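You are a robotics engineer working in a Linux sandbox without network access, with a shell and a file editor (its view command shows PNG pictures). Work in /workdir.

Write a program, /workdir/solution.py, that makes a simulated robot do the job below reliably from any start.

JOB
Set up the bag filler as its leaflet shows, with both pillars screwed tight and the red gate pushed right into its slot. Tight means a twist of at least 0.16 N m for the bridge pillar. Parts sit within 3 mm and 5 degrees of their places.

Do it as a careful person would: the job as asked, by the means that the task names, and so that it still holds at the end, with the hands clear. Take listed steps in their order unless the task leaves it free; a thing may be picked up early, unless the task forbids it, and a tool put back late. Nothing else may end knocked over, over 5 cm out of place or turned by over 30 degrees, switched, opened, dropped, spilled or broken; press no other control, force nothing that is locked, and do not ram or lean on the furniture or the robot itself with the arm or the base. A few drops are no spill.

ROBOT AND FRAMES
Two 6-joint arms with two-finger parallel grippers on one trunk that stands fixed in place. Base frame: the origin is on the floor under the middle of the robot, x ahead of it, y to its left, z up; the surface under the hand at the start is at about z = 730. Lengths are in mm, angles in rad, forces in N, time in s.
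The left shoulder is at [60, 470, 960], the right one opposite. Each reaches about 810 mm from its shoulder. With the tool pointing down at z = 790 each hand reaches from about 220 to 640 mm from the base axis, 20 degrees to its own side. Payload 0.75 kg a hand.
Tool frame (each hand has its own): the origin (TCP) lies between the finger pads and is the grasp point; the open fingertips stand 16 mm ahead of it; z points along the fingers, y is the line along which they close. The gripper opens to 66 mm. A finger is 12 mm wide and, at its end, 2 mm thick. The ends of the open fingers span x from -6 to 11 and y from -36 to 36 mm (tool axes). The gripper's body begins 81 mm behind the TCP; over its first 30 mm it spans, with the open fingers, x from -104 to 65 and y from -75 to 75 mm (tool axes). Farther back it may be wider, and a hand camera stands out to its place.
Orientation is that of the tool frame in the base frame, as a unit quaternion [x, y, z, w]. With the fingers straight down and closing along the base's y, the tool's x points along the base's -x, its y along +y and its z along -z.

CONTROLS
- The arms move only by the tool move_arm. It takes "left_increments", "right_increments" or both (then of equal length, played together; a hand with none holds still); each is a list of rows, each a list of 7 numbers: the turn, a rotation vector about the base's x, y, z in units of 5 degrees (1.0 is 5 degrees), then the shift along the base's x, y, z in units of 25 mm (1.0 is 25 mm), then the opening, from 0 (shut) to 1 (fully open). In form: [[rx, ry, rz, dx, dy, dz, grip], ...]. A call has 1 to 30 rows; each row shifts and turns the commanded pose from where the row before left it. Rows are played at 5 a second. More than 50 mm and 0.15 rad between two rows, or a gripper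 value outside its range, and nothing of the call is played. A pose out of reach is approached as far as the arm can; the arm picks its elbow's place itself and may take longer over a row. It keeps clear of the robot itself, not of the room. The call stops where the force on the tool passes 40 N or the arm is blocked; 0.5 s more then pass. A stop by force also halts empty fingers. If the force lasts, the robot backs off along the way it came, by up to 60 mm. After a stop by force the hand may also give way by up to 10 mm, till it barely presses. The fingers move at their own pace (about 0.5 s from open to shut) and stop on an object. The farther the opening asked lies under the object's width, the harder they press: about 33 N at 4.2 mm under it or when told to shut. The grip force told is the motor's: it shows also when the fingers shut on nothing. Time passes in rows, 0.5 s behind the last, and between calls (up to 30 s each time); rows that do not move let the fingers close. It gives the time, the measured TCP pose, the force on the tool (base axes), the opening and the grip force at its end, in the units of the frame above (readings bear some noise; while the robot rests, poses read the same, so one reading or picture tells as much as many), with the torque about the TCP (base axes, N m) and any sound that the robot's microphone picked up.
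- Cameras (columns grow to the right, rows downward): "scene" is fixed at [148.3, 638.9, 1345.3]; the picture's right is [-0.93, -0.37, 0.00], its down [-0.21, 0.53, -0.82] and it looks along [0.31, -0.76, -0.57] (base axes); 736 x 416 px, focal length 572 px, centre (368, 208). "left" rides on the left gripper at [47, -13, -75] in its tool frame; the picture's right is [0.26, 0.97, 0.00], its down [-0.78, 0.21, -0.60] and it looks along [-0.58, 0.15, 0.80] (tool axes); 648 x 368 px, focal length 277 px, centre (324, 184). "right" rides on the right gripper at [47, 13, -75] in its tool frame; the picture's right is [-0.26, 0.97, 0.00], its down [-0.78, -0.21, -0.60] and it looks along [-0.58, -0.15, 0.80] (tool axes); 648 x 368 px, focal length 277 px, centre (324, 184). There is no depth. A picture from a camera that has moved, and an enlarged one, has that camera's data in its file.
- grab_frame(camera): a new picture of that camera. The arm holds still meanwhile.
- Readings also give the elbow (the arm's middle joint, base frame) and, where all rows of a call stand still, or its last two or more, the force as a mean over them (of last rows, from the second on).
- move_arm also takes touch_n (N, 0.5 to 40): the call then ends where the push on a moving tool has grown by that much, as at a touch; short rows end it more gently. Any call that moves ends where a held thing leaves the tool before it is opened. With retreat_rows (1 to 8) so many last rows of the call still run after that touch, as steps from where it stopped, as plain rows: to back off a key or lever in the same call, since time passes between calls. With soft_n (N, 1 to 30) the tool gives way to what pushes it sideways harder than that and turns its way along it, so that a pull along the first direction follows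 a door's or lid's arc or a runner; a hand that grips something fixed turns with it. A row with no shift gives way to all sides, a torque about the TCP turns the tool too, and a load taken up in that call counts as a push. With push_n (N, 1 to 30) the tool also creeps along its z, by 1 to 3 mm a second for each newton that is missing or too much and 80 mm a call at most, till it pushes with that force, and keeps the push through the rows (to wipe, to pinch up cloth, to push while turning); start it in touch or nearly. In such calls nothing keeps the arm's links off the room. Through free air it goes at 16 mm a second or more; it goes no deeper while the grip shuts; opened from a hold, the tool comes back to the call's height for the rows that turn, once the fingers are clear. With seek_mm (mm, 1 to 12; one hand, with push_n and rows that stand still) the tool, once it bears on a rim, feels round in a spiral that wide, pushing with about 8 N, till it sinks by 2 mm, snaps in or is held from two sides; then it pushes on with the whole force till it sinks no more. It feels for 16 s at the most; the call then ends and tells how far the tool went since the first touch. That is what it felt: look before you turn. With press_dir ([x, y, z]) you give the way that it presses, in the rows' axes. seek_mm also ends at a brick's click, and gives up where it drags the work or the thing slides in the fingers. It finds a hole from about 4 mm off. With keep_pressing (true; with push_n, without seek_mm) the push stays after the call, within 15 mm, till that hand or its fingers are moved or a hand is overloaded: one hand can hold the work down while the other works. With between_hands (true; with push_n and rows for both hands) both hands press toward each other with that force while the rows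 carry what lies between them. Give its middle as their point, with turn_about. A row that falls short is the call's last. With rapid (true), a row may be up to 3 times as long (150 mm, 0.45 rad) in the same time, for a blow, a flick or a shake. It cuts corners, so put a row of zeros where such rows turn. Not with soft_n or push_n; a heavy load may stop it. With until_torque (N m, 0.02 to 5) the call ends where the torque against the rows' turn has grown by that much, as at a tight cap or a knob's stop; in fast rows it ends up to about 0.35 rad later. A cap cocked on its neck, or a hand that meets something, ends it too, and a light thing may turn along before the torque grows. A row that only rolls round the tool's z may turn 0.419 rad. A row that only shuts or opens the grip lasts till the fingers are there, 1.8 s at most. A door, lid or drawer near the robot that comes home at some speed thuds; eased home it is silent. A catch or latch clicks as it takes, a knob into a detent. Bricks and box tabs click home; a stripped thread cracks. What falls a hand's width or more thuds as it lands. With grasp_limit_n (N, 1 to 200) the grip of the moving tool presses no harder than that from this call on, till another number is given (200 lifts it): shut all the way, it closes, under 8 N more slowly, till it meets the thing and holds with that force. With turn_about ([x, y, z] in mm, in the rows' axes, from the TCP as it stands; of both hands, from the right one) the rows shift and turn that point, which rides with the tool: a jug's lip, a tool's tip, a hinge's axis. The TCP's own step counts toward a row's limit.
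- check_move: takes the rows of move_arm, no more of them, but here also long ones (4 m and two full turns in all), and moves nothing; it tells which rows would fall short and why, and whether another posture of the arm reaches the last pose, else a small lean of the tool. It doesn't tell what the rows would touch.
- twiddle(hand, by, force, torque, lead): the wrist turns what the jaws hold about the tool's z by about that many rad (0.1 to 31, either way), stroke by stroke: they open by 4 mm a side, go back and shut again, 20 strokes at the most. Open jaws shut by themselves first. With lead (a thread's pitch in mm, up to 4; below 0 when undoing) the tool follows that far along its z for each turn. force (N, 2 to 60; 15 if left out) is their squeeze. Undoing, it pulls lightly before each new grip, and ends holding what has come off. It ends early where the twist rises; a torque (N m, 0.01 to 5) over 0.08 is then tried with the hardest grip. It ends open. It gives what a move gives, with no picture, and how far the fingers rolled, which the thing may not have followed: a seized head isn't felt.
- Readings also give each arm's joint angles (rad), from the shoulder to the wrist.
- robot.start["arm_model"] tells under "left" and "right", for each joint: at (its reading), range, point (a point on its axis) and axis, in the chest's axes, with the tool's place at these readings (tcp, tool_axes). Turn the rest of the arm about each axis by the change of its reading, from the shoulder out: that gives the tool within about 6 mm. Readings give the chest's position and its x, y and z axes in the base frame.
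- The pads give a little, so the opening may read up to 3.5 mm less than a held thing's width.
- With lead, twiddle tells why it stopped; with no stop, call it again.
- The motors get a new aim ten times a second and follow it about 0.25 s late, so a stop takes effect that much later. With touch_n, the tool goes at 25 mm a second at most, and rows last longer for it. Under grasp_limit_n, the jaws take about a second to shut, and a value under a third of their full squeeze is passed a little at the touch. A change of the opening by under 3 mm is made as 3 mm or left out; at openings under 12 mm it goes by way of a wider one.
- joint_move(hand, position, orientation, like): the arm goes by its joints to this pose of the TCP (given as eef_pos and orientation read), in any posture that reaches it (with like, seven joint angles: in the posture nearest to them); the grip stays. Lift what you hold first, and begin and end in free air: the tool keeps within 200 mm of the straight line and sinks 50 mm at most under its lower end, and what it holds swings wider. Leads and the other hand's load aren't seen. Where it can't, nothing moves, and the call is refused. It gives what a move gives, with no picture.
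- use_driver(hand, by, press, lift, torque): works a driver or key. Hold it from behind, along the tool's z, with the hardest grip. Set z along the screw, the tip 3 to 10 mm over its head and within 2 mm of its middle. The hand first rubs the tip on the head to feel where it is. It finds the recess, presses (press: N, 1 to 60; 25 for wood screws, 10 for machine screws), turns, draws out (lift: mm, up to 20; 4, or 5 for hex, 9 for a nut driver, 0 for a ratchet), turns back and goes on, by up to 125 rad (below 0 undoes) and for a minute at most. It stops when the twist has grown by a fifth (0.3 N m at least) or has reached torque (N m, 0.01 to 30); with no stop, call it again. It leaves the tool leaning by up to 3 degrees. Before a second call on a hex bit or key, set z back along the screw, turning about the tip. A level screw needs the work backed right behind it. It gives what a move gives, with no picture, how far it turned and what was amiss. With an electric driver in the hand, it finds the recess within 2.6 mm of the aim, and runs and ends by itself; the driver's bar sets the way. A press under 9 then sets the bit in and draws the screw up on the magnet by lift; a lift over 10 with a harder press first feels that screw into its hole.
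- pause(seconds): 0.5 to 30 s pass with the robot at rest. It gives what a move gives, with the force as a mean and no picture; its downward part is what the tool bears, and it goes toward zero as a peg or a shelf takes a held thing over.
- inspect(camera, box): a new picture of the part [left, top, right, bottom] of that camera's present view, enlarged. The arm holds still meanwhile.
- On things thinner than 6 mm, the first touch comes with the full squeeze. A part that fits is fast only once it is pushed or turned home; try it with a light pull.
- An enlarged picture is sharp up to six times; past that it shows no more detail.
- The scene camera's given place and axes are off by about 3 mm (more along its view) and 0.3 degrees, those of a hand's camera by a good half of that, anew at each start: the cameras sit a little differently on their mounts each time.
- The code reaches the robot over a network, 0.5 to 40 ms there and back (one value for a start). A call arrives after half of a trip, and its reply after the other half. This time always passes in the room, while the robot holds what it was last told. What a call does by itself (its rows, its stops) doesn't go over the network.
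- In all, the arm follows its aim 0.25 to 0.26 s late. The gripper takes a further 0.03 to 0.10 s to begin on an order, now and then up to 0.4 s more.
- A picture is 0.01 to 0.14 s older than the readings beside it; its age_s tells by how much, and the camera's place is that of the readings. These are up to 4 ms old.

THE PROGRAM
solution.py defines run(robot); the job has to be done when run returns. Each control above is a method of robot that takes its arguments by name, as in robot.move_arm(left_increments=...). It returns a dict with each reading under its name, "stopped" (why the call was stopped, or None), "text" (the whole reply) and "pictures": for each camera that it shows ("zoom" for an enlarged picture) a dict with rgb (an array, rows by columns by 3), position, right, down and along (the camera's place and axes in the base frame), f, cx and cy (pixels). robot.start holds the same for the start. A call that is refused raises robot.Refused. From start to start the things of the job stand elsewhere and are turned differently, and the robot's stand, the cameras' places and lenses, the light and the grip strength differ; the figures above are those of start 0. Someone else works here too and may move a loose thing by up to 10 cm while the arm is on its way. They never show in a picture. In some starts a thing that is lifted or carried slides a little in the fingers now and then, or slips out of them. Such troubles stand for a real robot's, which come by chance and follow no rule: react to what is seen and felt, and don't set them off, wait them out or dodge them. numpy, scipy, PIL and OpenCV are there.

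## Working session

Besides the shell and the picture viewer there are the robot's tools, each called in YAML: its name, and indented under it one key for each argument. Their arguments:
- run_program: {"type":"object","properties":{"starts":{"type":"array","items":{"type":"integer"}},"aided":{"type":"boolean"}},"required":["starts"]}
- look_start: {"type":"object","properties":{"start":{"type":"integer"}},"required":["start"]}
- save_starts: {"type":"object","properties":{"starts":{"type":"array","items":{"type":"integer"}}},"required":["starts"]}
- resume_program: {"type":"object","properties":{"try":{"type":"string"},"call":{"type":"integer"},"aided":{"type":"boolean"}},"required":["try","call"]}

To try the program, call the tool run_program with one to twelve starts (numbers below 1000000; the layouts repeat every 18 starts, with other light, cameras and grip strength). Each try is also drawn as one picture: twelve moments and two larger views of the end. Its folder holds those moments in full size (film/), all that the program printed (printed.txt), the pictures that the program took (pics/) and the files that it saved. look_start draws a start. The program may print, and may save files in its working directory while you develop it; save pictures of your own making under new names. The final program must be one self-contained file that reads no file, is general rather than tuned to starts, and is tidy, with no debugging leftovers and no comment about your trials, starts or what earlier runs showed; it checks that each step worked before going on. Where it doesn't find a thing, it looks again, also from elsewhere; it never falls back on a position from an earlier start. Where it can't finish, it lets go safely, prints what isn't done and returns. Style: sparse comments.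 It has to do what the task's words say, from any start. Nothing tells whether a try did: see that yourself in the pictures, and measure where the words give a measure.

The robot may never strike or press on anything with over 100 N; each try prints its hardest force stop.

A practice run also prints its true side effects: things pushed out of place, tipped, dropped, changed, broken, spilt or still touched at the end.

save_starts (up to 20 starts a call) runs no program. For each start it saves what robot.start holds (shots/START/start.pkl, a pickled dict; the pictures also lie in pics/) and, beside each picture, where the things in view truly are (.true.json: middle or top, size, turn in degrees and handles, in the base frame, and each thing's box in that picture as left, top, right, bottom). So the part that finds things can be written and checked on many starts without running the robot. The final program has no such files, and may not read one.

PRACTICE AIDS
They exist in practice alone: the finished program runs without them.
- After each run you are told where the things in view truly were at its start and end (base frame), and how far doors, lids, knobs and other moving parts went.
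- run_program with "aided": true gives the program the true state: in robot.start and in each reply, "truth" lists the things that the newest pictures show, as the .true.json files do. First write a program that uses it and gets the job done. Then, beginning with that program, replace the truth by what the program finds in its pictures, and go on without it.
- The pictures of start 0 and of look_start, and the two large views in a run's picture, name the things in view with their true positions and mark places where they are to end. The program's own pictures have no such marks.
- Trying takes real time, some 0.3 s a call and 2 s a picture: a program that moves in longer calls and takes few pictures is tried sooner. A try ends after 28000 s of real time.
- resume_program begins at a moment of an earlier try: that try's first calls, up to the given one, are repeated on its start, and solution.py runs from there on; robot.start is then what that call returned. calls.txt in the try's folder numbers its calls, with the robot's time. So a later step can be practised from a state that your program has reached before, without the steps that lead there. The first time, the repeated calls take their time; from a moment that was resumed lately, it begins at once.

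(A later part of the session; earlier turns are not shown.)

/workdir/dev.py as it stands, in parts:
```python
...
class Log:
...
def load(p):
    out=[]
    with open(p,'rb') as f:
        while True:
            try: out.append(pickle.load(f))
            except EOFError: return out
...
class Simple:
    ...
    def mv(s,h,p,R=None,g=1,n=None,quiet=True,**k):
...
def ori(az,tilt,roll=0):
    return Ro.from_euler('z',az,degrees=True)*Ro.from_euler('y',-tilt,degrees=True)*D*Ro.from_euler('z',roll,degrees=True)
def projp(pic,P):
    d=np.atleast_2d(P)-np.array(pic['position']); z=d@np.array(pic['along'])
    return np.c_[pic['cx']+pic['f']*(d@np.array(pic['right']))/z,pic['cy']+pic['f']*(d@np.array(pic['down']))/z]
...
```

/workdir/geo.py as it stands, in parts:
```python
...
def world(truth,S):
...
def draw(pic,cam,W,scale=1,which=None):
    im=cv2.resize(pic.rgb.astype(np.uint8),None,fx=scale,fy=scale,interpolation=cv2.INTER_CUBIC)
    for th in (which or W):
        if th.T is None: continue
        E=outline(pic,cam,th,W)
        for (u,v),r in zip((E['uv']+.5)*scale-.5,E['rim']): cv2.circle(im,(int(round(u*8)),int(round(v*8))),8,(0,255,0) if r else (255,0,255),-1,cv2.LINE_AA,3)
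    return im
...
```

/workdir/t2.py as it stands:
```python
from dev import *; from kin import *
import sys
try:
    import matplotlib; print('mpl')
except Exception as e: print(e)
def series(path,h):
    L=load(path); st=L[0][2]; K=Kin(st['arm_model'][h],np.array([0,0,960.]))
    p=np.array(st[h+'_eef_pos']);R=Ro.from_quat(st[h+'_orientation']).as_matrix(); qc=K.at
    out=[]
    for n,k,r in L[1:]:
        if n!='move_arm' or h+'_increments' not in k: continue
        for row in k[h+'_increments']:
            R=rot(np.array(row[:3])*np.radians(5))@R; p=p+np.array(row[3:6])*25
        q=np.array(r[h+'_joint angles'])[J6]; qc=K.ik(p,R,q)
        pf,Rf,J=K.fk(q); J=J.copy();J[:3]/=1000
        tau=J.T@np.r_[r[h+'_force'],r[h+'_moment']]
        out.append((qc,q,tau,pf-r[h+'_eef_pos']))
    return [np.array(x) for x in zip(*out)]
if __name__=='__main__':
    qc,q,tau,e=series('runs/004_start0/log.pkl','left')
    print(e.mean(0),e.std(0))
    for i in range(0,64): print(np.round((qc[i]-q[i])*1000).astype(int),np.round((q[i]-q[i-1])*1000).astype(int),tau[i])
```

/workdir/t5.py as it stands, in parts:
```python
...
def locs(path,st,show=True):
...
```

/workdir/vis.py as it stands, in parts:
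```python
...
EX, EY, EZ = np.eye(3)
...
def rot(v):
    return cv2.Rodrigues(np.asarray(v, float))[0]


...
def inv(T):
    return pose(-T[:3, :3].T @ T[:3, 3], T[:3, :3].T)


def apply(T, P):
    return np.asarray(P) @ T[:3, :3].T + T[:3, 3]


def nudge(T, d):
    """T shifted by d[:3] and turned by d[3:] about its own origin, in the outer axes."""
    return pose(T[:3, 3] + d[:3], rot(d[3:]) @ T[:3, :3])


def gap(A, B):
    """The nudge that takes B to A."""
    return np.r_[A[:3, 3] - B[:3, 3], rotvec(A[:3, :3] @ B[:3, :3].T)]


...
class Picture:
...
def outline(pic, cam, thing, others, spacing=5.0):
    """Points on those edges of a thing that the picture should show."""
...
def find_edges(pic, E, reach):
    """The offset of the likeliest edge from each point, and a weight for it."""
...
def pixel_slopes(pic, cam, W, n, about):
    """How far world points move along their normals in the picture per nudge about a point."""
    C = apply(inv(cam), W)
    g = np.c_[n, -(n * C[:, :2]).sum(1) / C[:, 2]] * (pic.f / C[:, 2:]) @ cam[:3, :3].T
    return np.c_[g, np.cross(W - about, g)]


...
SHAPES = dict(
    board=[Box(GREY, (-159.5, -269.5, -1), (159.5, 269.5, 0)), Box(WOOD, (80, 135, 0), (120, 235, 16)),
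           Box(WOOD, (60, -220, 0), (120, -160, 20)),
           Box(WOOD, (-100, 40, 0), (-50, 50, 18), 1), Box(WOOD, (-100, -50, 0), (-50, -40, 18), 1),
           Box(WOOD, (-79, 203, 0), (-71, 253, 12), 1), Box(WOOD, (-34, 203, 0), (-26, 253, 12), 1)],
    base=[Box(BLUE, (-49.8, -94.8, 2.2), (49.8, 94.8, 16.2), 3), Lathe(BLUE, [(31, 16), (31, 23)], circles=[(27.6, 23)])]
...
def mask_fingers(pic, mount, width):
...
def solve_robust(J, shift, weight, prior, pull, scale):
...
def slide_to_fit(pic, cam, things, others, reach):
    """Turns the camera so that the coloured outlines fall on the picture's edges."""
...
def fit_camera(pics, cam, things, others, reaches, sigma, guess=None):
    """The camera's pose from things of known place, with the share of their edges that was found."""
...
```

View /workdir/tmp/a.png

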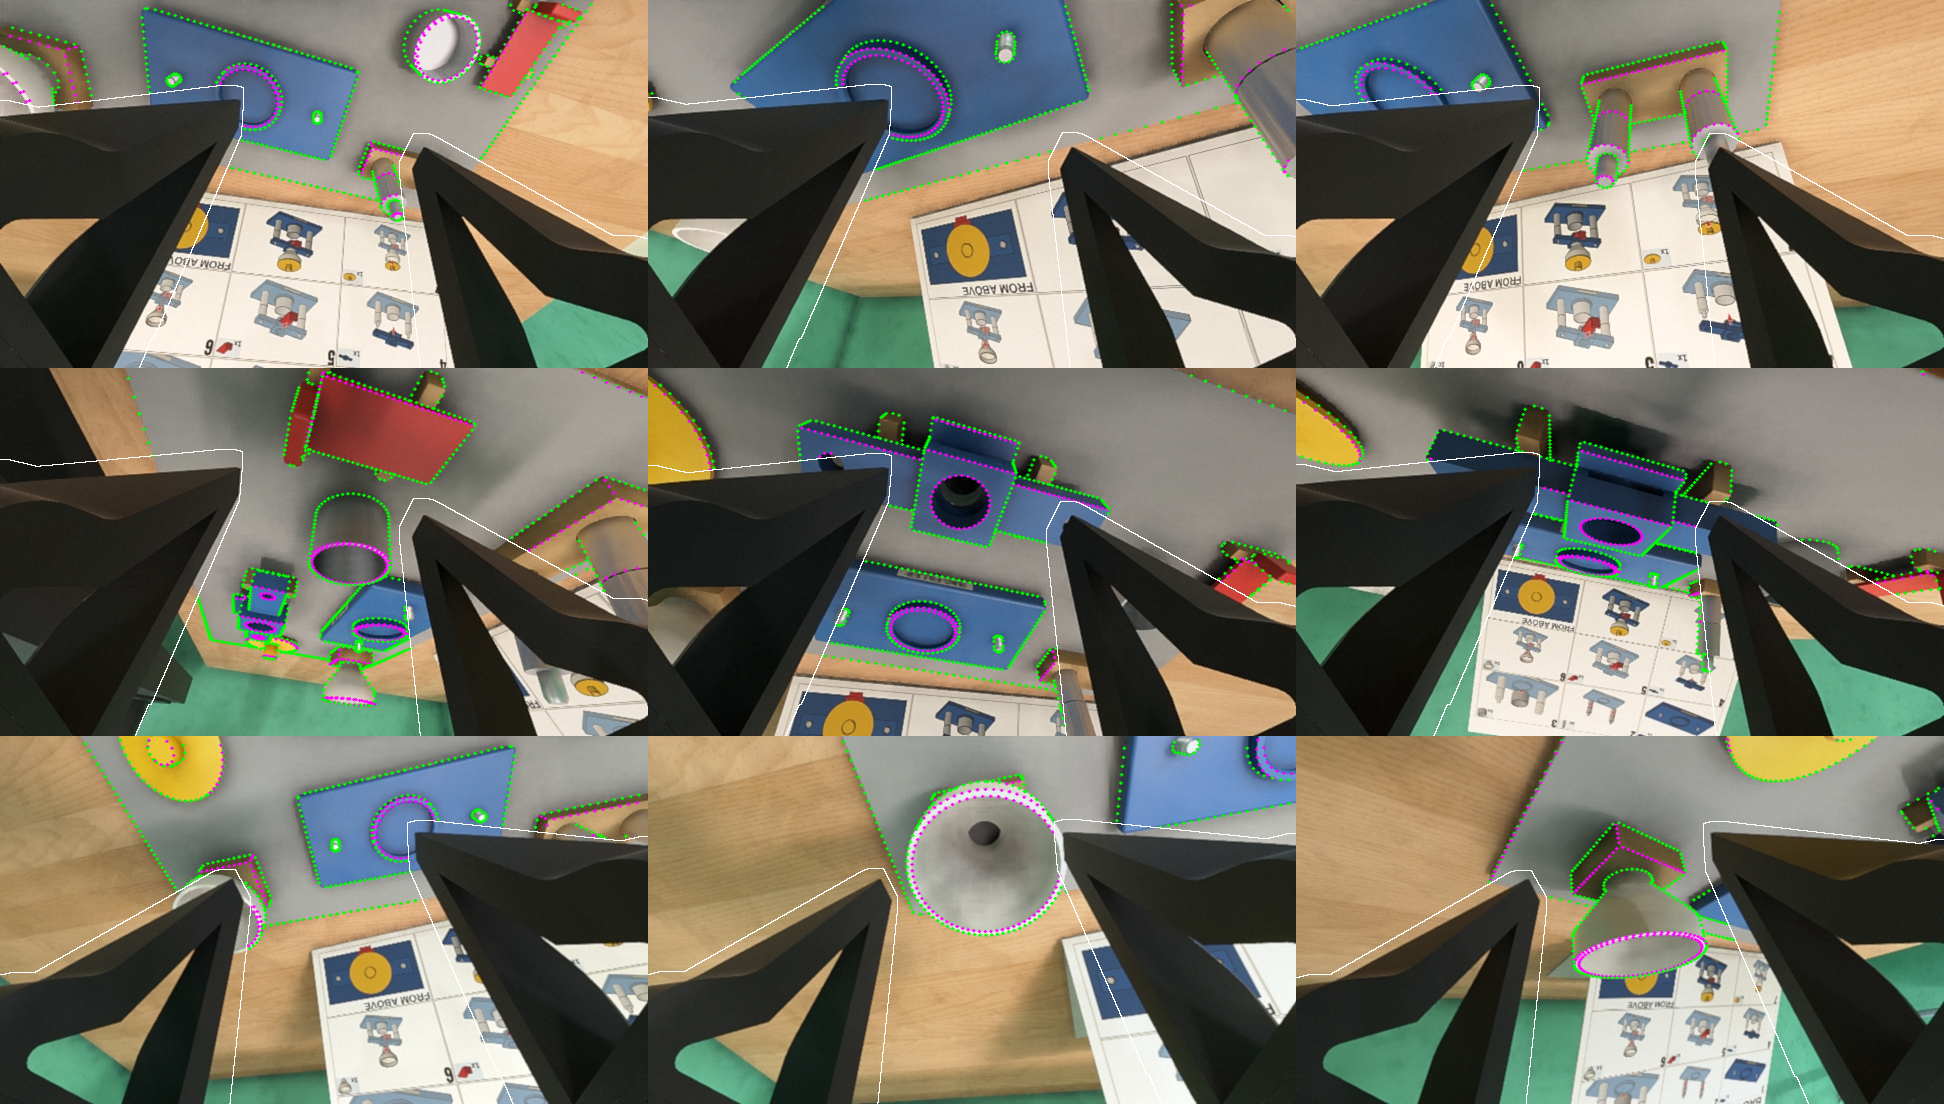

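```bash
cd /workdir; cat > t6.py <<'E'
from t5 import *
from t2 import series
out,_=locs('runs/005_start3/log.pkl',3,False)
L=load('runs/005_start3/log.pkl'); st=L[0][2]
for h in('left','right'):
    K=Kin(st['arm_model'][h],np.array([0,0,960.]))
    A=[];b=[]
    for o in out:
        if o[0]!=h: continue
        p,R,J=K.fk(o[1]); T=np.zeros((6,6));T[:3,:3]=R;T[3:,3:]=R
        g=J[2]/500
        F=np.c_[J*0.03,T*[2,2,2,.03,.03,.03],np.eye(6)*[2,2,2,.003,.003,.003],(J*g)[:,1:5]*0.01]
        A.append(F/np.array([.3,.3,.3,.002,.002,.002])[:,None]);b.append(o[2]/np.array([.3,.3,.3,.002,.002,.002]))
    A=np.vstack(A);b=np.concatenate(b);x=np.linalg.solve(A.T@A+np.eye(A.shape[1]),A.T@b)
    print(x);print(((b-A@x).reshape(-1,6)*[.3,.3,.3,.115,.115,.115]))
for run in('004_start0','004_start3'):
  for h in('left','right'):
    qc,q,tau,e=series(f'runs/{run}/log.pkl',h)
    ok=(qc[:,2]>0.3)&(q[:,2]>0.3); d=(qc-q)*1000; dq=np.diff(q,axis=0,prepend=q[:1])*1000
    print(run,h,ok.sum())
    for j in range(6):
        up=ok&(dq[:,j]>4);dn=ok&(dq[:,j]<-4)
        print('  ',j,'up %.1f+-%.1f dn %.1f+-%.1f'%(d[up,j].mean(),d[up,j].std(),d[dn,j].mean(),d[dn,j].std()),'tau %.2f %.2f'%(tau[up,j].mean(),tau[dn,j].mean()))
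E
python3 t6.py
```

```text
No module named 'matplotlib'
[-0.07  0.21 -0.13  0.24 -0.14  0.16 -0.12 -1.2   1.02  0.06  0.01 -0.16 -0.31  0.68  0.21  0.21 -0.48 -0.09  0.27 -0.22 -0.27  0.55]
[[-0.51 -0.25 -0.13  0.08 -0.    0.04]
 [-0.26 -0.22  0.17  0.05 -0.04  0.12]
 [ 0.3   0.6   0.55 -0.2   0.11 -0.11]
 [-0.11 -0.08 -0.17 -0.01 -0.03 -0.02]
 [ 0.03 -0.26  0.19  0.   -0.01 -0.05]
 [ 0.01  0.08 -0.14 -0.01  0.04  0.02]
 [ 0.41 -0.18  0.17 -0.08 -0.   -0.11]
 [-0.18 -0.2   0.02  0.08  0.01  0.02]
 [-0.12  0.33 -0.11  0.   -0.06 -0.03]
 [ 0.11  0.22 -0.37  0.03 -0.01 -0.  ]
 [ 0.17 -0.09 -0.14  0.01  0.06  0.06]
 [ 0.03 -0.06  0.02  0.02 -0.03 -0.  ]
 [ 0.11  0.14 -0.05  0.04 -0.08  0.05]]
[ 0.25  0.05 -0.01 -0.95  0.42 -0.55  0.04  0.17  0.16 -0.04 -0.04 -0.55  0.83  0.3  -0.56  0.36  1.46  0.69  0.32  0.23 -0.32  0.73]
[[ 0.1  -0.34  0.12 -0.06  0.09  0.06]
 [ 0.05  0.09  0.23 -0.03  0.06 -0.05]
 [-0.17 -0.19  0.11  0.05  0.    0.07]
 [ 0.09  0.05 -0.34  0.06  0.    0.04]
 [ 0.14  0.18 -0.19 -0.02  0.01 -0.04]
 [ 0.28  0.1  -0.02 -0.02 -0.11  0.11]
 [-0.06 -0.11  0.38 -0.06 -0.04  0.02]
 [-0.39  0.24 -0.33  0.11  0.11 -0.16]]
004_start0 left 110
   0 up 73.9+-60.8 dn 90.0+-77.7 tau -0.04 0.02
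   1 up 35.8+-52.6 dn 18.9+-56.2 tau 0.83 -0.42
   2 up -40.1+-76.9 dn -64.1+-96.0 tau -2.97 2.51
   3 up -2.3+-9.1 dn -7.8+-7.3 tau -0.09 0.07
   4 up 27.8+-46.4 dn 30.2+-45.7 tau 1.31 -2.58
   5 up 75.5+-62.4 dn 88.6+-77.6 tau -0.00 0.01
004_start0 right 107
   0 up 55.6+-47.0 dn 73.2+-48.7 tau -0.06 0.10
   1 up 36.8+-59.8 dn 13.1+-62.2 tau 1.09 -0.71
   2 up -51.2+-99.0 dn -61.2+-104.4 tau -2.78 2.66
   3 up -9.1+-11.9 dn -10.5+-10.8 tau -0.08 0.01
   4 up 46.9+-59.1 dn 43.2+-58.2 tau 1.42 -2.09
   5 up 48.6+-45.0 dn 63.4+-49.8 tau -0.01 -0.00
004_start3 left 102
   0 up 86.2+-75.1 dn 99.0+-95.3 tau -0.06 0.09
   1 up 40.3+-54.2 dn 0.9+-49.4 tau 0.64 -0.27
   2 up -34.8+-75.1 dn -72.4+-96.5 tau -2.40 2.06
   3 up 1.3+-6.9 dn -1.8+-6.7 tau -0.05 0.07
   4 up 37.8+-45.9 dn 25.3+-42.4 tau 0.92 -2.31
   5 up 66.8+-58.9 dn 75.5+-75.8 tau -0.01 0.01
004_start3 right 105
   0 up 62.8+-47.6 dn 83.4+-51.7 tau 0.01 0.09
   1 up 32.4+-53.0 dn 2.9+-52.7 tau 0.81 -0.22
   2 up -64.7+-105.8 dn -64.8+-104.8 tau -2.55 2.24
   3 up -28.8+-18.4 dn -26.9+-17.5 tau -0.04 0.05
   4 up 68.5+-66.3 dn 54.0+-65.8 tau 1.39 -1.68
   5 up 55.0+-55.1 dn 80.1+-60.0 tau -0.01 -0.01
```

```bash
cd /workdir; cat > solution.py <<'E'
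import sys; sys.path.insert(0,'/workdir')
from dev import *; from kin import *
def run(robot):
    robot=Log(robot); S=Simple(robot); mv=S.mv
    rng=np.random.default_rng(0); rec=[]
    for h,sg in (('left',1),('right',-1)):
        o='right' if sg>0 else 'left'
        mv(o,[330,-sg*400,1000],D)
        K=Kin(robot.start['arm_model'][h],np.array([0,0,960.]))
        first=True
        for c,az,tilt in (([450,sg*130,920],0,0),([480,sg*20,920],-sg*45,25),([460,-sg*60,920],-sg*50,45),([330,sg*200,900],0,0),([400,sg*100,900],-sg*90,30)):
            R=ori(az,tilt); r=mv(h,c,R)
            if first:
                r=robot.joint_move(hand=h,position=list(map(float,c)),orientation=list(R.as_quat()),like=r[h+'_joint angles']); print(r['text'][:300]); first=False
            q0=K.ik(np.array(c,float),R.as_matrix(),np.array(r[h+'_joint angles'])[J6]); q=q0.copy()
            for i in range(28):
                sc=rng.choice([.004,.01,.02,.04])
                q=q0+0.7*(q-q0)+rng.normal(size=6)*sc*[.6,.8,1,1,1,1]
                p,Rm,_=K.fk(q)
                r=mv(h,p,Ro.from_matrix(Rm))
                rec.append((h,q.copy(),np.array(r[h+'_joint angles'])[J6],r[h+'_eef_pos'],r[h+'_force'],r[h+'_moment'],r['t']))
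    pickle.dump(rec,open('rec.pkl','wb'))
E
```

```text
(no output)
```

run_program:
  starts: [3,8]
  aided: true

```text
start 3: the program ran to its end; ended at 251 s after 294 calls; force stops 0; side effects: none; picture: runs/008_start3/film.png
truly, at the start (base frame, mm): catch cup middle [370.0, 153.0, 758.0], turned -90.0 degrees; hopper bridge middle [320.0, 0.0, 760.0], turned -90.0 degrees; slide gate middle [356.0, 228.0, 763.0], turned -90.0 degrees; button hopper middle [490.0, -190.0, 782.0], turned -90.0 degrees; hopper cover middle [350.0, -190.0, 754.0], turned -90.0 degrees; bridge pillar middle [500.0, 215.0, 788.0], turned -90.0 degrees; bridge pillar middle [500.0, 155.0, 788.0], turned -90.0 degrees; filler board middle [400.0, 0.0, 744.0], turned -90.0 degrees; filler base middle [460.0, 0.0, 753.0], turned -90.0 degrees; bag filler leaflet middle [696.0, 85.0, 863.0], turned -85.0 degrees
truly, at the end (base frame, mm): catch cup middle [370.0, 153.0, 758.0], turned -90.0 degrees; hopper bridge middle [320.0, 0.0, 760.0], turned -90.0 degrees; slide gate middle [356.0, 228.0, 763.0], turned -90.0 degrees; button hopper middle [490.0, -190.0, 782.0], turned -90.0 degrees; hopper cover middle [350.0, -190.0, 754.0], turned -90.0 degrees; bridge pillar middle [500.0, 215.0, 788.0], turned -90.0 degrees; bridge pillar middle [500.0, 155.0, 788.0], turned -90.0 degrees; filler board middle [400.0, 0.0, 744.0], turned -90.0 degrees; filler base middle [460.0, 0.0, 753.0], turned -90.0 degrees; bag filler leaflet middle [696.0, 85.0, 863.0], turned -85.0 degrees
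t: 6.2
left_eef_pos: [447.7, 132.3, 913.2]
left_orientation: [-0.001, 1.0, 0.007, -0.006]
left_force: [-8.5, 7.0, -1.5]
left_moment: [-0.15, -0.14, -0.03]
left_grip_width: 66.0
left_gripper_force: 0.0
left_joint angles: [0.717, 0.623, 0.0, 1.136, -0.002, 1.401, 0.717]
left_elbow: [228.0, 323.1, 1169
t: 131.4
left_eef_pos: [329.7, 397.4, 991.8]
left_orientation: [0.003, 1.0, 0.005, -0.011]
left_force: [3.1, -1.1, -3.3]
left_moment: [-0.06, -0.11, -0.03]
left_grip_width: 66.0
left_gripper_force: 0.0
left_joint angles: [0.265, -0.218, 0.0, 2.039, -0.003, 1.344, 0.26]
left_elbow: [53.1, 471.9, 1266

start 8: the program ran to its end; ended at 248 s after 294 calls; force stops 0; side effects: none; picture: runs/008_start8/film.png
truly, at the start (base frame, mm): catch cup middle [420.0, 103.0, 758.0], turned -90.0 degrees; hopper bridge middle [370.0, -50.0, 760.0], turned -90.0 degrees; slide gate middle [406.0, 178.0, 763.0], turned -90.0 degrees; button hopper middle [540.0, -240.0, 782.0], turned -90.0 degrees; hopper cover middle [345.0, -231.0, 754.0], turned -151.0 degrees; bridge pillar middle [550.0, 165.0, 788.0], turned -90.0 degrees; bridge pillar middle [550.0, 105.0, 788.0], turned -90.0 degrees; filler board middle [450.0, -50.0, 744.0], turned -90.0 degrees; filler base middle [510.0, -50.0, 753.0], turned -90.0 degrees
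truly, at the end (base frame, mm): catch cup middle [420.0, 103.0, 758.0], turned -90.0 degrees; hopper bridge middle [370.0, -50.0, 760.0], turned -90.0 degrees; slide gate middle [406.0, 178.0, 763.0], turned -90.0 degrees; button hopper middle [540.0, -240.0, 782.0], turned -90.0 degrees; hopper cover middle [345.0, -231.0, 754.0], turned -151.0 degrees; bridge pillar middle [550.0, 165.0, 788.0], turned -90.0 degrees; bridge pillar middle [550.0, 105.0, 788.0], turned -90.0 degrees; filler board middle [450.0, -50.0, 744.0], turned -90.0 degrees; filler base middle [510.0, -50.0, 753.0], turned -90.0 degrees; bag filler leaflet middle [733.0, -125.0, 863.0], turned -93.0 degrees
t: 5.2
left_eef_pos: [446.5, 131.9, 913.1]
left_orientation: [0.001, 1.0, 0.005, -0.007]
left_force: [-8.8, 7.7, -1.3]
left_moment: [-0.07, -0.15, 0.01]
left_grip_width: 66.1
left_gripper_force: 0.1
left_joint angles: [0.717, 0.62, 0.0, 1.143, 0.002, 1.398, 0.716]
left_elbow: [227.9, 323.9, 1170.0]

t: 130.1
left_eef_pos: [329.4, 398.1, 994.3]
left_orientation: [0.003, 1.0, 0.004, -0.01]
left_force: [3.3, -1.0, -0.9]
left_moment: [-0.12, -0.14, 0.02]
left_grip_width: 66.1
left_gripper_force: 0.0
left_joint angles: [0.262, -0.223, 0.0, 2.037, -0.002, 1.349, 0.255]
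left_elbow: [51.9, 471.8, 1266.
```

```bash
cd /workdir; cat > t7.py <<'E'
from dev import *
import glob
np.set_printoptions(precision=1,suppress=True,linewidth=220)
for f in sorted(glob.glob('runs/008*/rec.pkl')):
    rec=pickle.load(open(f,'rb'))
    for b in range(10):
        R=rec[b*28:b*28+28]; qc=np.array([r[1] for r in R]);q=np.array([r[2] for r in R]);d=(qc-q)*1000;dq=np.diff(q,axis=0,prepend=q[:1])*1000
        s=''
        for j in range(6):
            up=dq[:,j]>2.5;dn=dq[:,j]<-2.5
            s+=' | %5.1f %4.1f ~%3.1f'%((d[up,j].mean()+d[dn,j].mean())/2,(d[up,j].mean()-d[dn,j].mean())/2,(d[up,j].std()+d[dn,j].std())/2)
        print(R[0][0][0],np.round(q.mean(0)[1:3],2).tolist(),s)
for i in range(28,56): print(np.round((rec[i][1]-rec[i][2])*1000).astype(int),np.round((rec[i][2]-rec[i-1][2])*1000).astype(int),rec[i][4],rec[i][5])
E
python3 t7.py
```

```text
l [0.63, 1.14]  |  -0.3  1.8 ~1.5 | -21.4 14.1 ~1.8 |  -7.3  6.1 ~3.1 |  -0.3  2.2 ~2.2 |  -1.1  2.0 ~3.1 |  -0.0  3.8 ~2.8
l [0.71, 1.07]  |   0.1  1.6 ~2.8 | -23.5 14.5 ~3.0 | -10.2  1.9 ~4.6 |   1.0  4.0 ~3.6 |  -0.1  3.5 ~3.8 |   0.4  2.8 ~3.3
l [0.72, 1.19]  |  -0.3  2.0 ~1.8 | -21.7 16.7 ~2.0 | -14.0  7.4 ~3.0 |   4.3  0.6 ~5.6 |   1.3  1.8 ~4.3 |  -3.4  0.1 ~6.0
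l [0.22, 1.88]  |   0.5  2.5 ~2.6 | -19.6 11.2 ~1.4 |  -0.1  5.0 ~3.7 |   1.6  2.7 ~3.2 |  -2.6  3.7 ~4.1 |   0.2  1.7 ~3.6
l [0.38, 1.68]  |   1.7  2.6 ~1.7 | -18.9 13.6 ~1.7 |  -8.3  4.9 ~3.1 |  -0.6  2.8 ~3.7 |   3.6  1.6 ~2.5 |   4.8  3.4 ~6.4
r [0.63, 1.15]  |  -0.9  2.1 ~1.9 | -20.4 12.3 ~2.3 |  -7.8  3.7 ~5.0 |  -0.2  3.5 ~2.4 |   0.4  2.0 ~3.7 |  -2.4  1.8 ~2.9
r [0.7, 1.08]  |   1.9  1.7 ~1.4 | -23.0 16.6 ~2.4 |  -9.6  4.8 ~5.5 |  -1.6  3.9 ~3.9 |  -1.8  4.1 ~3.4 |   1.8  2.2 ~3.8
r [0.74, 1.18]  |   1.2  1.5 ~2.1 | -23.8 17.3 ~2.4 |  -5.2  6.8 ~4.4 |  -1.3  0.3 ~5.2 |  -6.1  3.6 ~3.6 |   1.7 -1.3 ~5.4
r [0.2, 1.87]  |   0.9  3.4 ~1.7 | -14.2 11.8 ~1.6 |  -6.9  4.7 ~2.9 |   1.6  2.7 ~2.5 |  -0.4  3.2 ~2.5 |   0.9  2.3 ~3.3
r [0.4, 1.68]  |   0.1  2.6 ~2.7 | -19.0 13.7 ~2.4 |  -6.0  5.7 ~2.5 |   1.5  3.5 ~4.8 |   1.1  3.4 ~3.1 |   1.9  1.2 ~4.9
l [0.63, 1.14]  |   0.1  1.4 ~1.9 | -21.6 14.2 ~2.3 |  -6.7  8.2 ~5.4 |  -0.6  2.8 ~2.0 |  -0.9 -0.1 ~3.9 |   0.7  3.2 ~2.6
l [0.71, 1.08]  |  -0.5  0.6 ~2.6 | -21.7 15.2 ~1.1 | -13.3  6.0 ~3.5 |   0.4  3.5 ~2.7 |   0.2  4.0 ~4.9 |   1.7  2.5 ~3.6
l [0.72, 1.18]  |  -0.8  0.9 ~1.7 | -22.9 17.3 ~1.6 |  -6.4  7.6 ~4.1 |   3.8  1.4 ~5.2 |  -3.5  0.2 ~3.8 |  -1.8 -0.0 ~4.8
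l [0.22, 1.88]  |   0.2  1.2 ~1.8 | -15.5  9.9 ~3.2 |  -4.2  8.8 ~3.3 |   1.6  3.7 ~2.7 |  -1.0  4.0 ~3.7 |   0.9  3.4 ~2.4
l [0.38, 1.68]  |  -0.3  2.1 ~1.6 | -19.2 11.6 ~1.8 |  -8.3  8.3 ~5.8 |  -1.5  1.4 ~3.9 |   2.1  1.7 ~4.2 |   5.2  2.0 ~4.8
r [0.63, 1.15]  |   0.6  1.8 ~2.5 | -17.8 20.6 ~0.0 |  -5.6  7.1 ~5.3 |  -0.7  3.8 ~1.8 |  -1.2  2.1 ~3.8 |  -0.6  2.7 ~2.5
r [0.7, 1.07]  |   0.7  1.6 ~2.1 | -26.9 15.0 ~2.0 |  -3.6  4.9 ~5.3 |  -1.0  2.9 ~3.2 |  -7.9  3.5 ~4.4 |   1.2  2.2 ~4.0
r [0.73, 1.18]  |   1.2  1.0 ~2.3 | -21.4 16.5 ~2.6 |  -6.9  5.6 ~5.4 |  -2.6 -0.2 ~4.5 |  -5.1  4.8 ~4.5 |   2.9  1.3 ~5.9
r [0.21, 1.87]  |  -0.3  2.0 ~2.6 | -14.8 14.0 ~1.8 |  -5.5  7.0 ~4.2 |   0.8  2.7 ~1.7 |  -0.2  4.1 ~3.9 |  -0.4  2.3 ~3.1
r [0.4, 1.68]  |  -0.3  1.7 ~2.2 | -21.1 13.8 ~2.0 |  -5.6  8.8 ~3.5 |   1.9  2.9 ~3.7 |  -0.1  3.9 ~2.7 |   0.3  2.7 ~4.7
[ -4 -24   3  -3   0   5] [ 101   75  -35  -44 -389 -658] [2.8, -3.9, 0.6] [-0.12, -0.14, 0.0]
[ -1 -26  -9   1 -10   0] [-2  0  0  6 -7  0] [-2.7, 2.5, -1.1] [0.2, 0.09, 0.01]
[  1 -31 -16   2  -9  -1] [-16   0  -5  14 -26 -14] [-0.7, 0.7, -3.3] [0.2, 0.04, -0.03]
[  3  -7 -11  -3   3   1] [-35   6  28 -16  -9 -52] [-3.2, 3.6, 0.6] [-0.21, -0.04, -0.02]
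[-6 -8 -7  0  6  2] [ 41   0  33 -14   4  12] [2.4, -2.0, 3.1] [-0.13, -0.02, -0.01]
[  1 -11 -24  -4   9  -1] [  5   0 -14  -5  51  14] [-7.5, 8.9, -1.1] [-0.17, -0.03, 0.0]
[ -3  -6 -20   4   7   2] [ -9  15 -35  57  19   1] [-10.1, 9.4, -0.7] [-0.09, -0.17, -0.06]
[  0 -23 -18  -8  -5  10] [  0   2 -10 -12  -4  16] [-3.1, 4.0, -2.1] [0.05, 0.15, 0.02]
[ -2 -38 -16  -2  -3   0] [ -7 -17 -21 -70 -49  37] [6.8, -7.0, -2.5] [0.09, 0.2, 0.02]
[ -2  -4 -23   4  -1   3] [  0   0  -6  82  -3 -25] [-8.9, 9.8, -0.3] [0.17, 0.08, 0.01]
[  2 -27  -8  -3  -1  -1] [  0   0   0  -2  12 -15] [1.5, -2.3, -1.5] [-0.16, -0.08, -0.05]
[ -2  -5 -19   0  -5   3] [ 30   8 -10  -3 -42  96] [-10.1, 10.7, -1.7] [-0.11, -0.05, -0.01]
[ -4 -30 -10   1  -4  -4] [ -5   2  -4  -7  16 -30] [2.2, -3.1, -2.4] [0.01, -0.03, -0.01]
[ -2 -37  -7   7  -3  -4] [ -2  -3   0  17   5 -21] [8.8, -9.1, -2.5] [0.01, -0.05, 0.02]
[ -3 -33   3   0 -10   3] [ -4   0   0 -12 -12   0] [8.4, -10.5, 0.1] [0.08, 0.2, 0.01]
[  1 -40  -5  -3 -10   0] [   9   -2    6  -24 -117   -2] [9.6, -10.0, -1.1] [0.07, 0.19, 0.01]
[  2 -36  -8  -8   2   9] [-26 -19  40 -39 -35   9] [13.6, -12.3, -1.0] [0.04, 0.18, 0.0]
[  3 -29 -11   3   7   1] [  7   0   2   4  38 -10] [7.8, -8.1, -1.5] [-0.08, -0.18, 0.0]
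[  4  -9  -8 -10   7   6] [ 17  -2   5 -51  34 -13] [1.5, -1.0, 1.9] [-0.15, -0.02, 0.06]
[  0 -16 -13   5   7  -4] [ 0  0  0 23 14 -5] [-0.8, -0.6, -0.8] [-0.11, -0.17, -0.03]
[-1 -9 -8 -1  3  2] [-26  30  -2  -7   7 -44] [-3.7, 2.7, 1.9] [0.08, 0.01, -0.02]
[  0  -5 -28  -3  10   7] [ 23   1  -7 -19  19  44] [-9.0, 9.0, -1.0] [-0.17, -0.11, 0.0]
[  3 -16 -20   4   7  -5] [ 0  0 -5 19 12 -7] [-5.4, 7.0, -3.0] [-0.13, -0.2, -0.03]
[  1 -24 -10   5   0  -4] [  9   0   0  14  16 -21] [1.6, -2.4, -1.6] [-0.05, -0.18, 0.0]
[ -3 -35  -7   5   3   1] [-9  0 -2 31  1  0] [7.5, -9.4, -1.7] [-0.09, -0.13, -0.03]
[ -3 -34  -8   6   4   1] [-2  0  0 14  0  0] [5.0, -5.5, -2.3] [-0.06, -0.16, 0.01]
[ -1 -39  -5  -1   5   9] [-3 -1 11  9 -5  0] [12.5, -13.1, -0.6] [0.19, 0.05, 0.0]
[  2 -32 -17   5   7   2] [ 1 -2  1  5  2  9] [-0.1, -0.2, -3.9] [-0.09, -0.21, -0.02]
```

```bash
cd /workdir; cat > arm.py <<'E'
from vis import *

DOWN = np.diag([-1.0, 1.0, -1.0])
FULL_OPEN, REACH = 66.0, 597.0


def aim(azimuth, tilt, roll=0.0):
    """Fingers leaning out from straight down toward an azimuth; the camera rides on the low side."""
    return rot(EZ * azimuth) @ rot(-EY * tilt) @ DOWN @ rot(EZ * roll)


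def between(A, B, mm=20.0, rad=.1, about=(0, 0, 0)):
    """Poses from A (left out) to B, along which the given point of the tool goes straight."""
    A, B = A @ pose(about), B @ pose(about)
    d = gap(B, A)
    n = int(max(np.linalg.norm(d[:3]) / mm, np.linalg.norm(d[3:]) / rad)) + 1
    return [nudge(A, d * (k + 1) / n) @ pose(-np.asarray(about, float)) for k in range(n)]


class Trouble(Exception):
    pass


class Arm:
    """One arm, steered by the pose its hand truly has, which its own camera teaches it."""

    def __init__(self, robot, side):
        self.robot, self.side = robot, side
        self.sign = 1 if side == "left" else -1
        start, model = robot.start, robot.start["arm_model"][side]
        points = np.array(model["point"])
        self.shoulder = points[1] + start["chest position"]
        self.upper, self.fore = np.linalg.norm(points[3] - points[1]), np.linalg.norm(points[5] - points[3])
        self.hand = np.linalg.norm(model["tcp"] - points[5])
        self.crook = np.arcsin(np.hypot(*(points[3] - points[1])[:2]) / self.upper) * np.sign(
            (points[3] - points[1])[:2] @ (points[5] - points[1])[:2]) - model["at"][1]
        self.mirror = np.array([-self.sign, 1, 1, -self.sign, 1, -self.sign])
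        self.limits = np.array(model["range"])[[0, 1, 3, 4, 5, 6]]
        self.read(start)
        self.mount = inv(self.told) @ Picture(start["pictures"][side]).told
        self.bias, self.way = np.zeros(6), np.zeros(6)
        self.order = self.forward(self.q + self.friction(self.q)[0])
        self.grip = self.width / FULL_OPEN
        self.sights, self.weights, self.epoch = [], None, 0
        self.held = self.hold = None

    def chain(self, q):
        R0 = rot(EZ * q[0])
        R1 = R0 @ rot(EY * (q[1] + q[2]))
        R2 = R1 @ rot(EZ * q[3])
        R = R2 @ rot(EY * q[4]) @ rot(EZ * q[5])
        elbow = self.shoulder + R0 @ rot(EY * (q[1] + self.crook))[:, 2] * self.upper
        wrist = elbow + R1[:, 2] * self.fore
        axes = np.array([EZ, R0[:, 1], R0[:, 1], R1[:, 2], R2[:, 1], R[:, 2]])
        return pose(wrist + R[:, 2] * self.hand, R), axes, np.array([self.shoulder] * 2 + [elbow] + [wrist] * 3)

    def forward(self, q):
        return self.chain(q)[0]

    def jacobian(self, q):
        T, axes, points = self.chain(q)
        return np.vstack([np.cross(axes, T[:3, 3] - points).T, axes.T])

    def joints(self, T, reach=605.0):
        """Joint angles with the elbow up and the wrist bent down, or None."""
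        w = T[:3, 3] - T[:3, 2] * self.hand - self.shoulder
        d = np.linalg.norm(w)
        if not 200 < d < reach:
            return None
        lift = np.arctan2(np.hypot(*w[:2]), w[2]) - np.arccos((self.upper ** 2 + d * d - self.fore ** 2) / (2 * self.upper * d))
        bend = np.pi - np.arccos((self.upper ** 2 + self.fore ** 2 - d * d) / (2 * self.upper * self.fore))
        waist = np.arctan2(w[1], w[0])
        M = (rot(EZ * waist) @ rot(EY * (lift + bend))).T @ T[:3, :3]
        return np.array([waist, lift - self.crook, bend + self.crook,
                         np.arctan2(M[1, 2], M[0, 2]), np.arccos(np.clip(M[2, 2], -1, 1)), np.arctan2(M[2, 1], -M[2, 0])])

    def friction(self, q):
        """By how much each joint hangs behind its order, and the dead band around that."""
        out = self.upper * np.sin(q[1] + self.crook) + self.fore * np.sin(q[1] + q[2])
        return np.array([0, -.041 * out, -7, 0, 0, 0]) / 1e3, np.array([1.8, .029 * out, 6.5, 2.8, 2.8, 2.5]) / 1e3

    def read(self, reply):
        self.told = pose(reply[self.side + "_eef_pos"], Rotation.from_quat(reply[self.side + "_orientation"]).as_matrix())
        q = self.joints(self.told)
        self.q = np.array(reply[self.side + "_joint angles"])[[0, 1, 3, 4, 5, 6]] * self.mirror if q is None else q
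        self.width, self.squeeze = reply[self.side + "_grip_width"], reply[self.side + "_gripper_force"]
        self.force, self.moment = np.array(reply[self.side + "_force"]), np.array(reply[self.side + "_moment"])

    def traits(self, q):
        T, J = self.forward(q), self.jacobian(q)
        own = np.kron(np.eye(2), T[:3, :3])
        return np.c_[J * .02, own * [2, 2, 2, .03, .03, .03], np.diag([3, 3, 2, .003, .003, .005]), (J * J[2] / 500)[:, 1:5] * .01]

    def kinship(self, a, b):
        near = np.exp(-(((a[0] - b[0]) / [.3, .3, .4, .6, .6, 1]) ** 2).sum() / 2) * (1 + 2 * (a[2] == b[2]))
        return a[1] @ b[1].T + np.diag([.25] * 3 + [.0012] * 3) ** 2 * near

    def learn(self, true, information):
        """Takes in the pose that the hand was seen to have."""
        noise = np.linalg.inv(information + np.diag([1e-3] * 3 + [10.0] * 3)) + np.diag([.12] * 3 + [.0006] * 3) ** 2
        self.sights = self.sights[-39:] + [((self.q, self.traits(self.q), self.epoch), gap(true, self.told), noise)]
        K = np.block([[self.kinship(a[0], b[0]) + (a is b) * a[2] for b in self.sights] for a in self.sights])
        self.weights = np.linalg.solve(K, np.concatenate([s[1] for s in self.sights]))

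    def error(self, q):
        if self.weights is None:
            return np.zeros(6)
        here = (q, self.traits(q), self.epoch)
        return np.hstack([self.kinship(here, s[0]) for s in self.sights]) @ self.weights

    @property
    def pose(self):
        return nudge(self.told, self.error(self.q))

    def joints_for(self, T):
        q = self.joints(T, 604) if self.joints(T, 604) is not None else self.q
        for _ in range(2):
            q = self.joints(nudge(T, -self.error(q)), 604)
            if q is None:
                raise Trouble("a pose is out of the %s arm's reach" % self.side)
        return q

    def play(self, orders, grips=None, **options):
        """Sends the arm through these ordered poses."""
        grips = [self.grip] * len(orders) if grips is None else grips
        rows, last = [], self.order
        for T, grip in zip(orders, grips):
            for step in between(last, T, 48, .145):
                d = gap(step, last)
                rows.append((step, [*(d[3:] / np.radians(5)), *(d[:3] / 25), grip]))
                last = step
        for k in range(0, len(rows), 30):
            part = rows[k:k + 30]
            reply = self.robot.move_arm(**{self.side + "_increments": [[float(v) for v in r[1]] for r in part]}, **options)
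            self.read(reply)
            self.order, self.grip = part[-1][0], part[-1][1][6]
            if reply["stopped"]:
                self.order, self.way = self.told, np.zeros(6)
                break
        return reply

    def order_for(self, q, way):
        hang, band = self.friction(q)
        return self.forward(q + hang + self.bias + way * band)

    def trace(self, qs, start=None):
        """Orders that lead each joint along its angles, with the dead band taken up ahead of it."""
        last = self.q if start is None else start
        orders = []
        for q in qs:
            way = np.clip(self.way + (q - last) / .001, -1, 1)
            if not orders and np.abs(way - self.way)[1:3].max() > .7:
                orders.append(self.order_for(last, way * .8))
            orders.append(self.order_for(q, way))
            self.way, last = way, q
        return orders

    def follow(self, path, free=True, **options):
        before = self.q
        qs = [self.joints_for(T) for T in path]
        reply = self.play(self.trace(qs), **options)
        if free and not reply["stopped"]:
            moved = (np.abs(self.q - before) > .003) & (np.abs(self.way) > .9)
            self.bias += np.where(moved, .5 * np.clip(qs[-1] - self.q, -.02, .02), 0)
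        return reply

    def settle(self, T, point=(0, 0, 0), mm=.6, rad=.008, tries=6):
        """Small corrections till the given point of the tool is at its place; gives the miss."""
        for k in range(tries + 1):
            miss = gap(T @ pose(point), self.pose @ pose(point))
            if k == tries or (np.linalg.norm(miss[:3]) < mm and np.linalg.norm(miss[3:]) < rad):
                return miss
            J = self.jacobian(self.q)
            J[:3] += np.cross(J[3:].T, self.told[:3, :3] @ point).T
            scale = np.array([1, 1, 1, 70, 70, 70.0])
            A = J * scale[:, None]
            dq = np.linalg.solve(A.T @ A + np.diag([150, 250, 150, 25, 25, 10.0]) ** 2, A.T @ (miss * scale))
            want = self.joints_for(T) - self.q
            dq = np.where(np.abs(want).max() > .012, want, dq)
            before, ordered = self.q, self.joints(self.order)
            hang, band = self.friction(self.q)
            way = np.clip(dq / .0007, -1, 1)
            edge = self.q + hang + self.bias + np.sign(dq) * band * .9
            slack = np.maximum((edge - ordered) * np.sign(dq), 0) * (np.abs(way) > .99)
            self.play([self.forward(ordered + dq + np.sign(dq) * slack)])
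            self.way = np.where(np.abs(way) > .99, way, self.way)
            moved = (self.q - before) * np.sign(dq) > .002
            self.bias += np.where(moved, .4 * (self.joints(self.order) - self.q - hang - self.bias - np.sign(dq) * band), 0)

    def go(self, T, mm=20.0, rad=.1):
        return self.follow(between(self.pose, T, mm, rad))

    def set_grip(self, width, **options):
        self.epoch += 1
        return self.play([self.order], [float(np.clip(width / FULL_OPEN, 0, 1))], **options)

    def sync(self):
        """Makes the robot's ordered pose known again. In free air only."""
        quat = Rotation.from_matrix(self.order[:3, :3]).as_quat()
        like = np.insert(self.q * self.mirror, 2, 0)
        self.read(self.robot.joint_move(hand=self.side, position=self.order[:3, 3].tolist(), orientation=quat.tolist(), like=like.tolist()))
        self.bias = np.zeros(6)

    def picture(self, box=None):
        data = (self.robot.grab_frame(camera=self.side)["pictures"][self.side] if box is None
                else self.robot.inspect(camera=self.side, box=box)["pictures"]["zoom"])
        pic = Picture(data)
        mask_fingers(pic, self.mount, self.width)
        return pic
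E
python3 - <<'E'
import sys; sys.path.insert(0,'/workdir')
from dev import *; from arm import *
L=load('/workdir/runs/005_start3/log.pkl')
class R: start=L[0][2]
for h in('left','right'):
    a=Arm(R,h); print(a.upper,a.fore,a.hand,a.crook)
    for n,k,r in L[1::6]:
        if n=='move_arm':
            a.read(r); print(np.round((a.q-np.array(r[h+'_joint angles'])[[0,1,3,4,5,6]]*a.mirror)*1000,1), np.abs(gap(a.forward(a.q),a.told)).max()<1e-6)
L=load('/workdir/runs/004_start0/log.pkl'); print(min(r['left_joint angles'][3] for n,k,r in L), {r['text'].split('\n')[-1][:200] for n,k,r in L})
E
```

```text
305.8237073871154 300.0158995786723 199.72128078900354 0.19592566804650954
[-0.1 -0.6  0.1  0.1 -2.2 -1.5] True
[ 1.1  2.1 -1.2 -0.6  1.8  1.3] True
305.87948607253804 299.9760490439195 199.72128078900354 0.19588665396024418
[-0.5  1.  -0.8 -1.6 -1.4  0.9] True
[-1.   1.1  0.1  2.9 -1.1 -2.7] True
0.206 {'chest axes: [[1.0, 0.0, 0.0], [0.0, 1.0, 0.0], [0.0, 0.0, 1.0]]'}
```

```bash
cd /workdir; cat >> vis.py <<'E'


def fit_thing(views, thing, others, reaches, sigma, about=(0, 0, 0)):
    """Moves a thing onto its edges in (picture, camera pose) views. sigma is a covariance or six spreads."""
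    prior = np.linalg.inv(sigma) if np.ndim(sigma) == 2 else np.diag(1 / np.array(sigma, float) ** 2)
    guess = thing.T @ pose(about)
    share, count = 0.0, 0
    for reach in reaches:
        T, rows = thing.T @ pose(about), []
        for pic, cam in views:
            E = outline(pic, cam, thing, others, 4)
            rows.append((pixel_slopes(pic, cam, apply(thing.T, E["P"]), E["n"], T[:3, 3]), *find_edges(pic, E, reach)))
        J, shift, weight = (np.concatenate(x) for x in zip(*rows))
        if len(shift) < 6:
            return 0.0, 0
        x, _ = solve_robust(J, shift, weight * .3, prior, gap(guess, T), reach / 3)
        thing.T = nudge(T, x) @ pose(-np.asarray(about, float))
        good = (np.abs(shift - J @ x) < 1.2) & (weight > .2)
        share, count = good.mean(), good.sum()
    return share, count
E
cat > exp.py <<'E'
from dev import *; from arm import *; from geo import draw,savem,world
import json
def truthof(st):
    th={}
    for c in ['scene','left','right']:
        for t in json.load(open(f'/workdir/shots/{st}/pics/000_{c}.true.json'))['things']: th[(t['name'],tuple(t['centre']))]=t
    return list(th.values())
def deg(d): return np.r_[d[:3],np.degrees(d[3:])]
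class X:
    def __init__(s,robot,st):
        s.robot=Log(robot); s.L=Arm(s.robot,'left'); s.R=Arm(s.robot,'right'); s.W=world(truthof(st),SHAPES); s.n=0
        s.T={t.name:t for t in s.W}; s.P=sorted([t for t in s.W if t.name=='pillar'],key=lambda t:t.T[1,3])
        for a in(s.L,s.R):
            a.go(pose((330,a.sign*350,1000),aim(0,0)),35); a.sync()
    def truth(s,name=None):
        r=s.robot.grab_frame(camera='scene'); tr=r['truth']; tr=tr['things'] if isinstance(tr,dict) else tr
        for t in tr:
            if name is None or name in t['name']: print('   truth',t['name'],t['centre'],t['yaw'],t['tilt'],t['foot_top_z'])
        return r
    def zoom(s,P,w=62):
        u,v=projp(s.robot.start['pictures']['scene'],P)[0]
        return s.robot.inspect(camera='scene',box=[int(u-w),int(v-w*0.565),int(u+w),int(v+w*0.565)])
    def look(s,a,tag=''):
        p=a.picture(); guess=a.pose@a.mount
        use=[w for w in s.W if w.name in('base','board')]
        if a.held: a.held.T=a.pose@a.hold
        cam=guess if a.sights else slide_to_fit(p,guess,use,s.W,30)
        cam,H,share,count=fit_camera([p],cam,use,s.W,[6,4,3,2.5] if len(a.sights)>1 else [12,8,6,4,3,2.5],(15,.05),guess)
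        true=cam@inv(a.mount); M=np.eye(6); r=cam[:3,3]-true[:3,3]; M[:3,3:]=np.cross(np.eye(3),r).T
        print('look',tag,a.side,true[:3,3],'surprise',deg(gap(true,a.pose)),round(share,2),count)
        a.learn(true,M.T@H@M)
        if a.held:
            a.held.T=true@a.hold
            sc=fit_thing([(p,cam)],a.held,s.W,[12,8,5,3,2.5],[3,3,3,.05,.05,.05],apply(inv(a.hold),[0,0,0])); new=inv(true)@a.held.T
            print('   in hand',deg(gap(new,a.hold)),sc,'tcp in part',inv(new)[:3,3],'part',a.held.T[:3,3],np.degrees(a.held.T[:2,2])); a.hold=new
        s.n+=1; cv2.imwrite(f'o{s.n:03d}.png',draw(p,cam,s.W)[...,::-1]); return p,cam
E
cat > solution.py <<'E'
import sys; sys.path.insert(0,'/workdir')
from exp import *
def run(robot):
    x=X(robot,3); a=x.L; robot=x.robot
    a.go(pose((400,60,930),aim(-.3,0))); x.look(a)
    a.go(pose((440,150,900),aim(-.6,.2))); x.look(a)
    P=x.P[0]; G=pose(P.T[:3,3]+EZ*72,aim(-.6,0))
    a.set_grip(44)
    a.go(pose(EZ*50)@G); x.look(a)
    print(deg(a.settle(pose(EZ*50)@G)),robot.n)
    a.go(G,8); print(deg(a.settle(G)),robot.n); x.look(a)
    a.set_grip(0); print('width',a.width,a.squeeze,deg(gap(a.pose,G)))
    a.held=P; a.hold=inv(a.pose)@P.T; x.look(a)
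    a.go(pose(EZ*50)@G,6); x.look(a); x.truth('pillar')
    S=pose((460,68,739+28+4))
    Rt=aim(-.75,0)
    def tool(z):
        Rp=Rt@a.hold[:3,:3]; Rp=rot(np.cross(Rp[:,2],EZ))@Rp
        return pose(S[:3,3]+EZ*z,Rp)@inv(a.hold)
    a.go(tool(15)); x.look(a)
    a.go(tool(0),5); print(deg(a.settle(tool(0),a.hold[:3,3])),robot.n); x.look(a)
    print(deg(a.settle(tool(0),a.hold[:3,3],.4)),robot.n); x.look(a); x.truth('pillar'); x.zoom((460,68,775))
    for z in range(-2,-18,-2):
        r=a.follow([tool(z)] if z==-2 else [tool(z)],free=False) if 0 else None
        q=a.joints_for(tool(z)); r=a.play(a.trace([q],a.joints_for(tool(z+2))))
        print(z,'foot',(a.pose@a.hold)[:3,3],a.force,a.moment,r.get('sound'))
    x.look(a); x.truth('pillar'); x.zoom((460,68,775))
    for k in range(5):
        r=robot.twiddle(hand='left',by=6.3,force=15,torque=.25,lead=1.25); a.read(r); print([l for l in r['text'].split('\n') if not l.startswith(('right','chest','left_'))],a.pose[:3,3],a.width)
        x.truth('pillar'); x.zoom((460,68,775))
E
```

```text
(no output)
```

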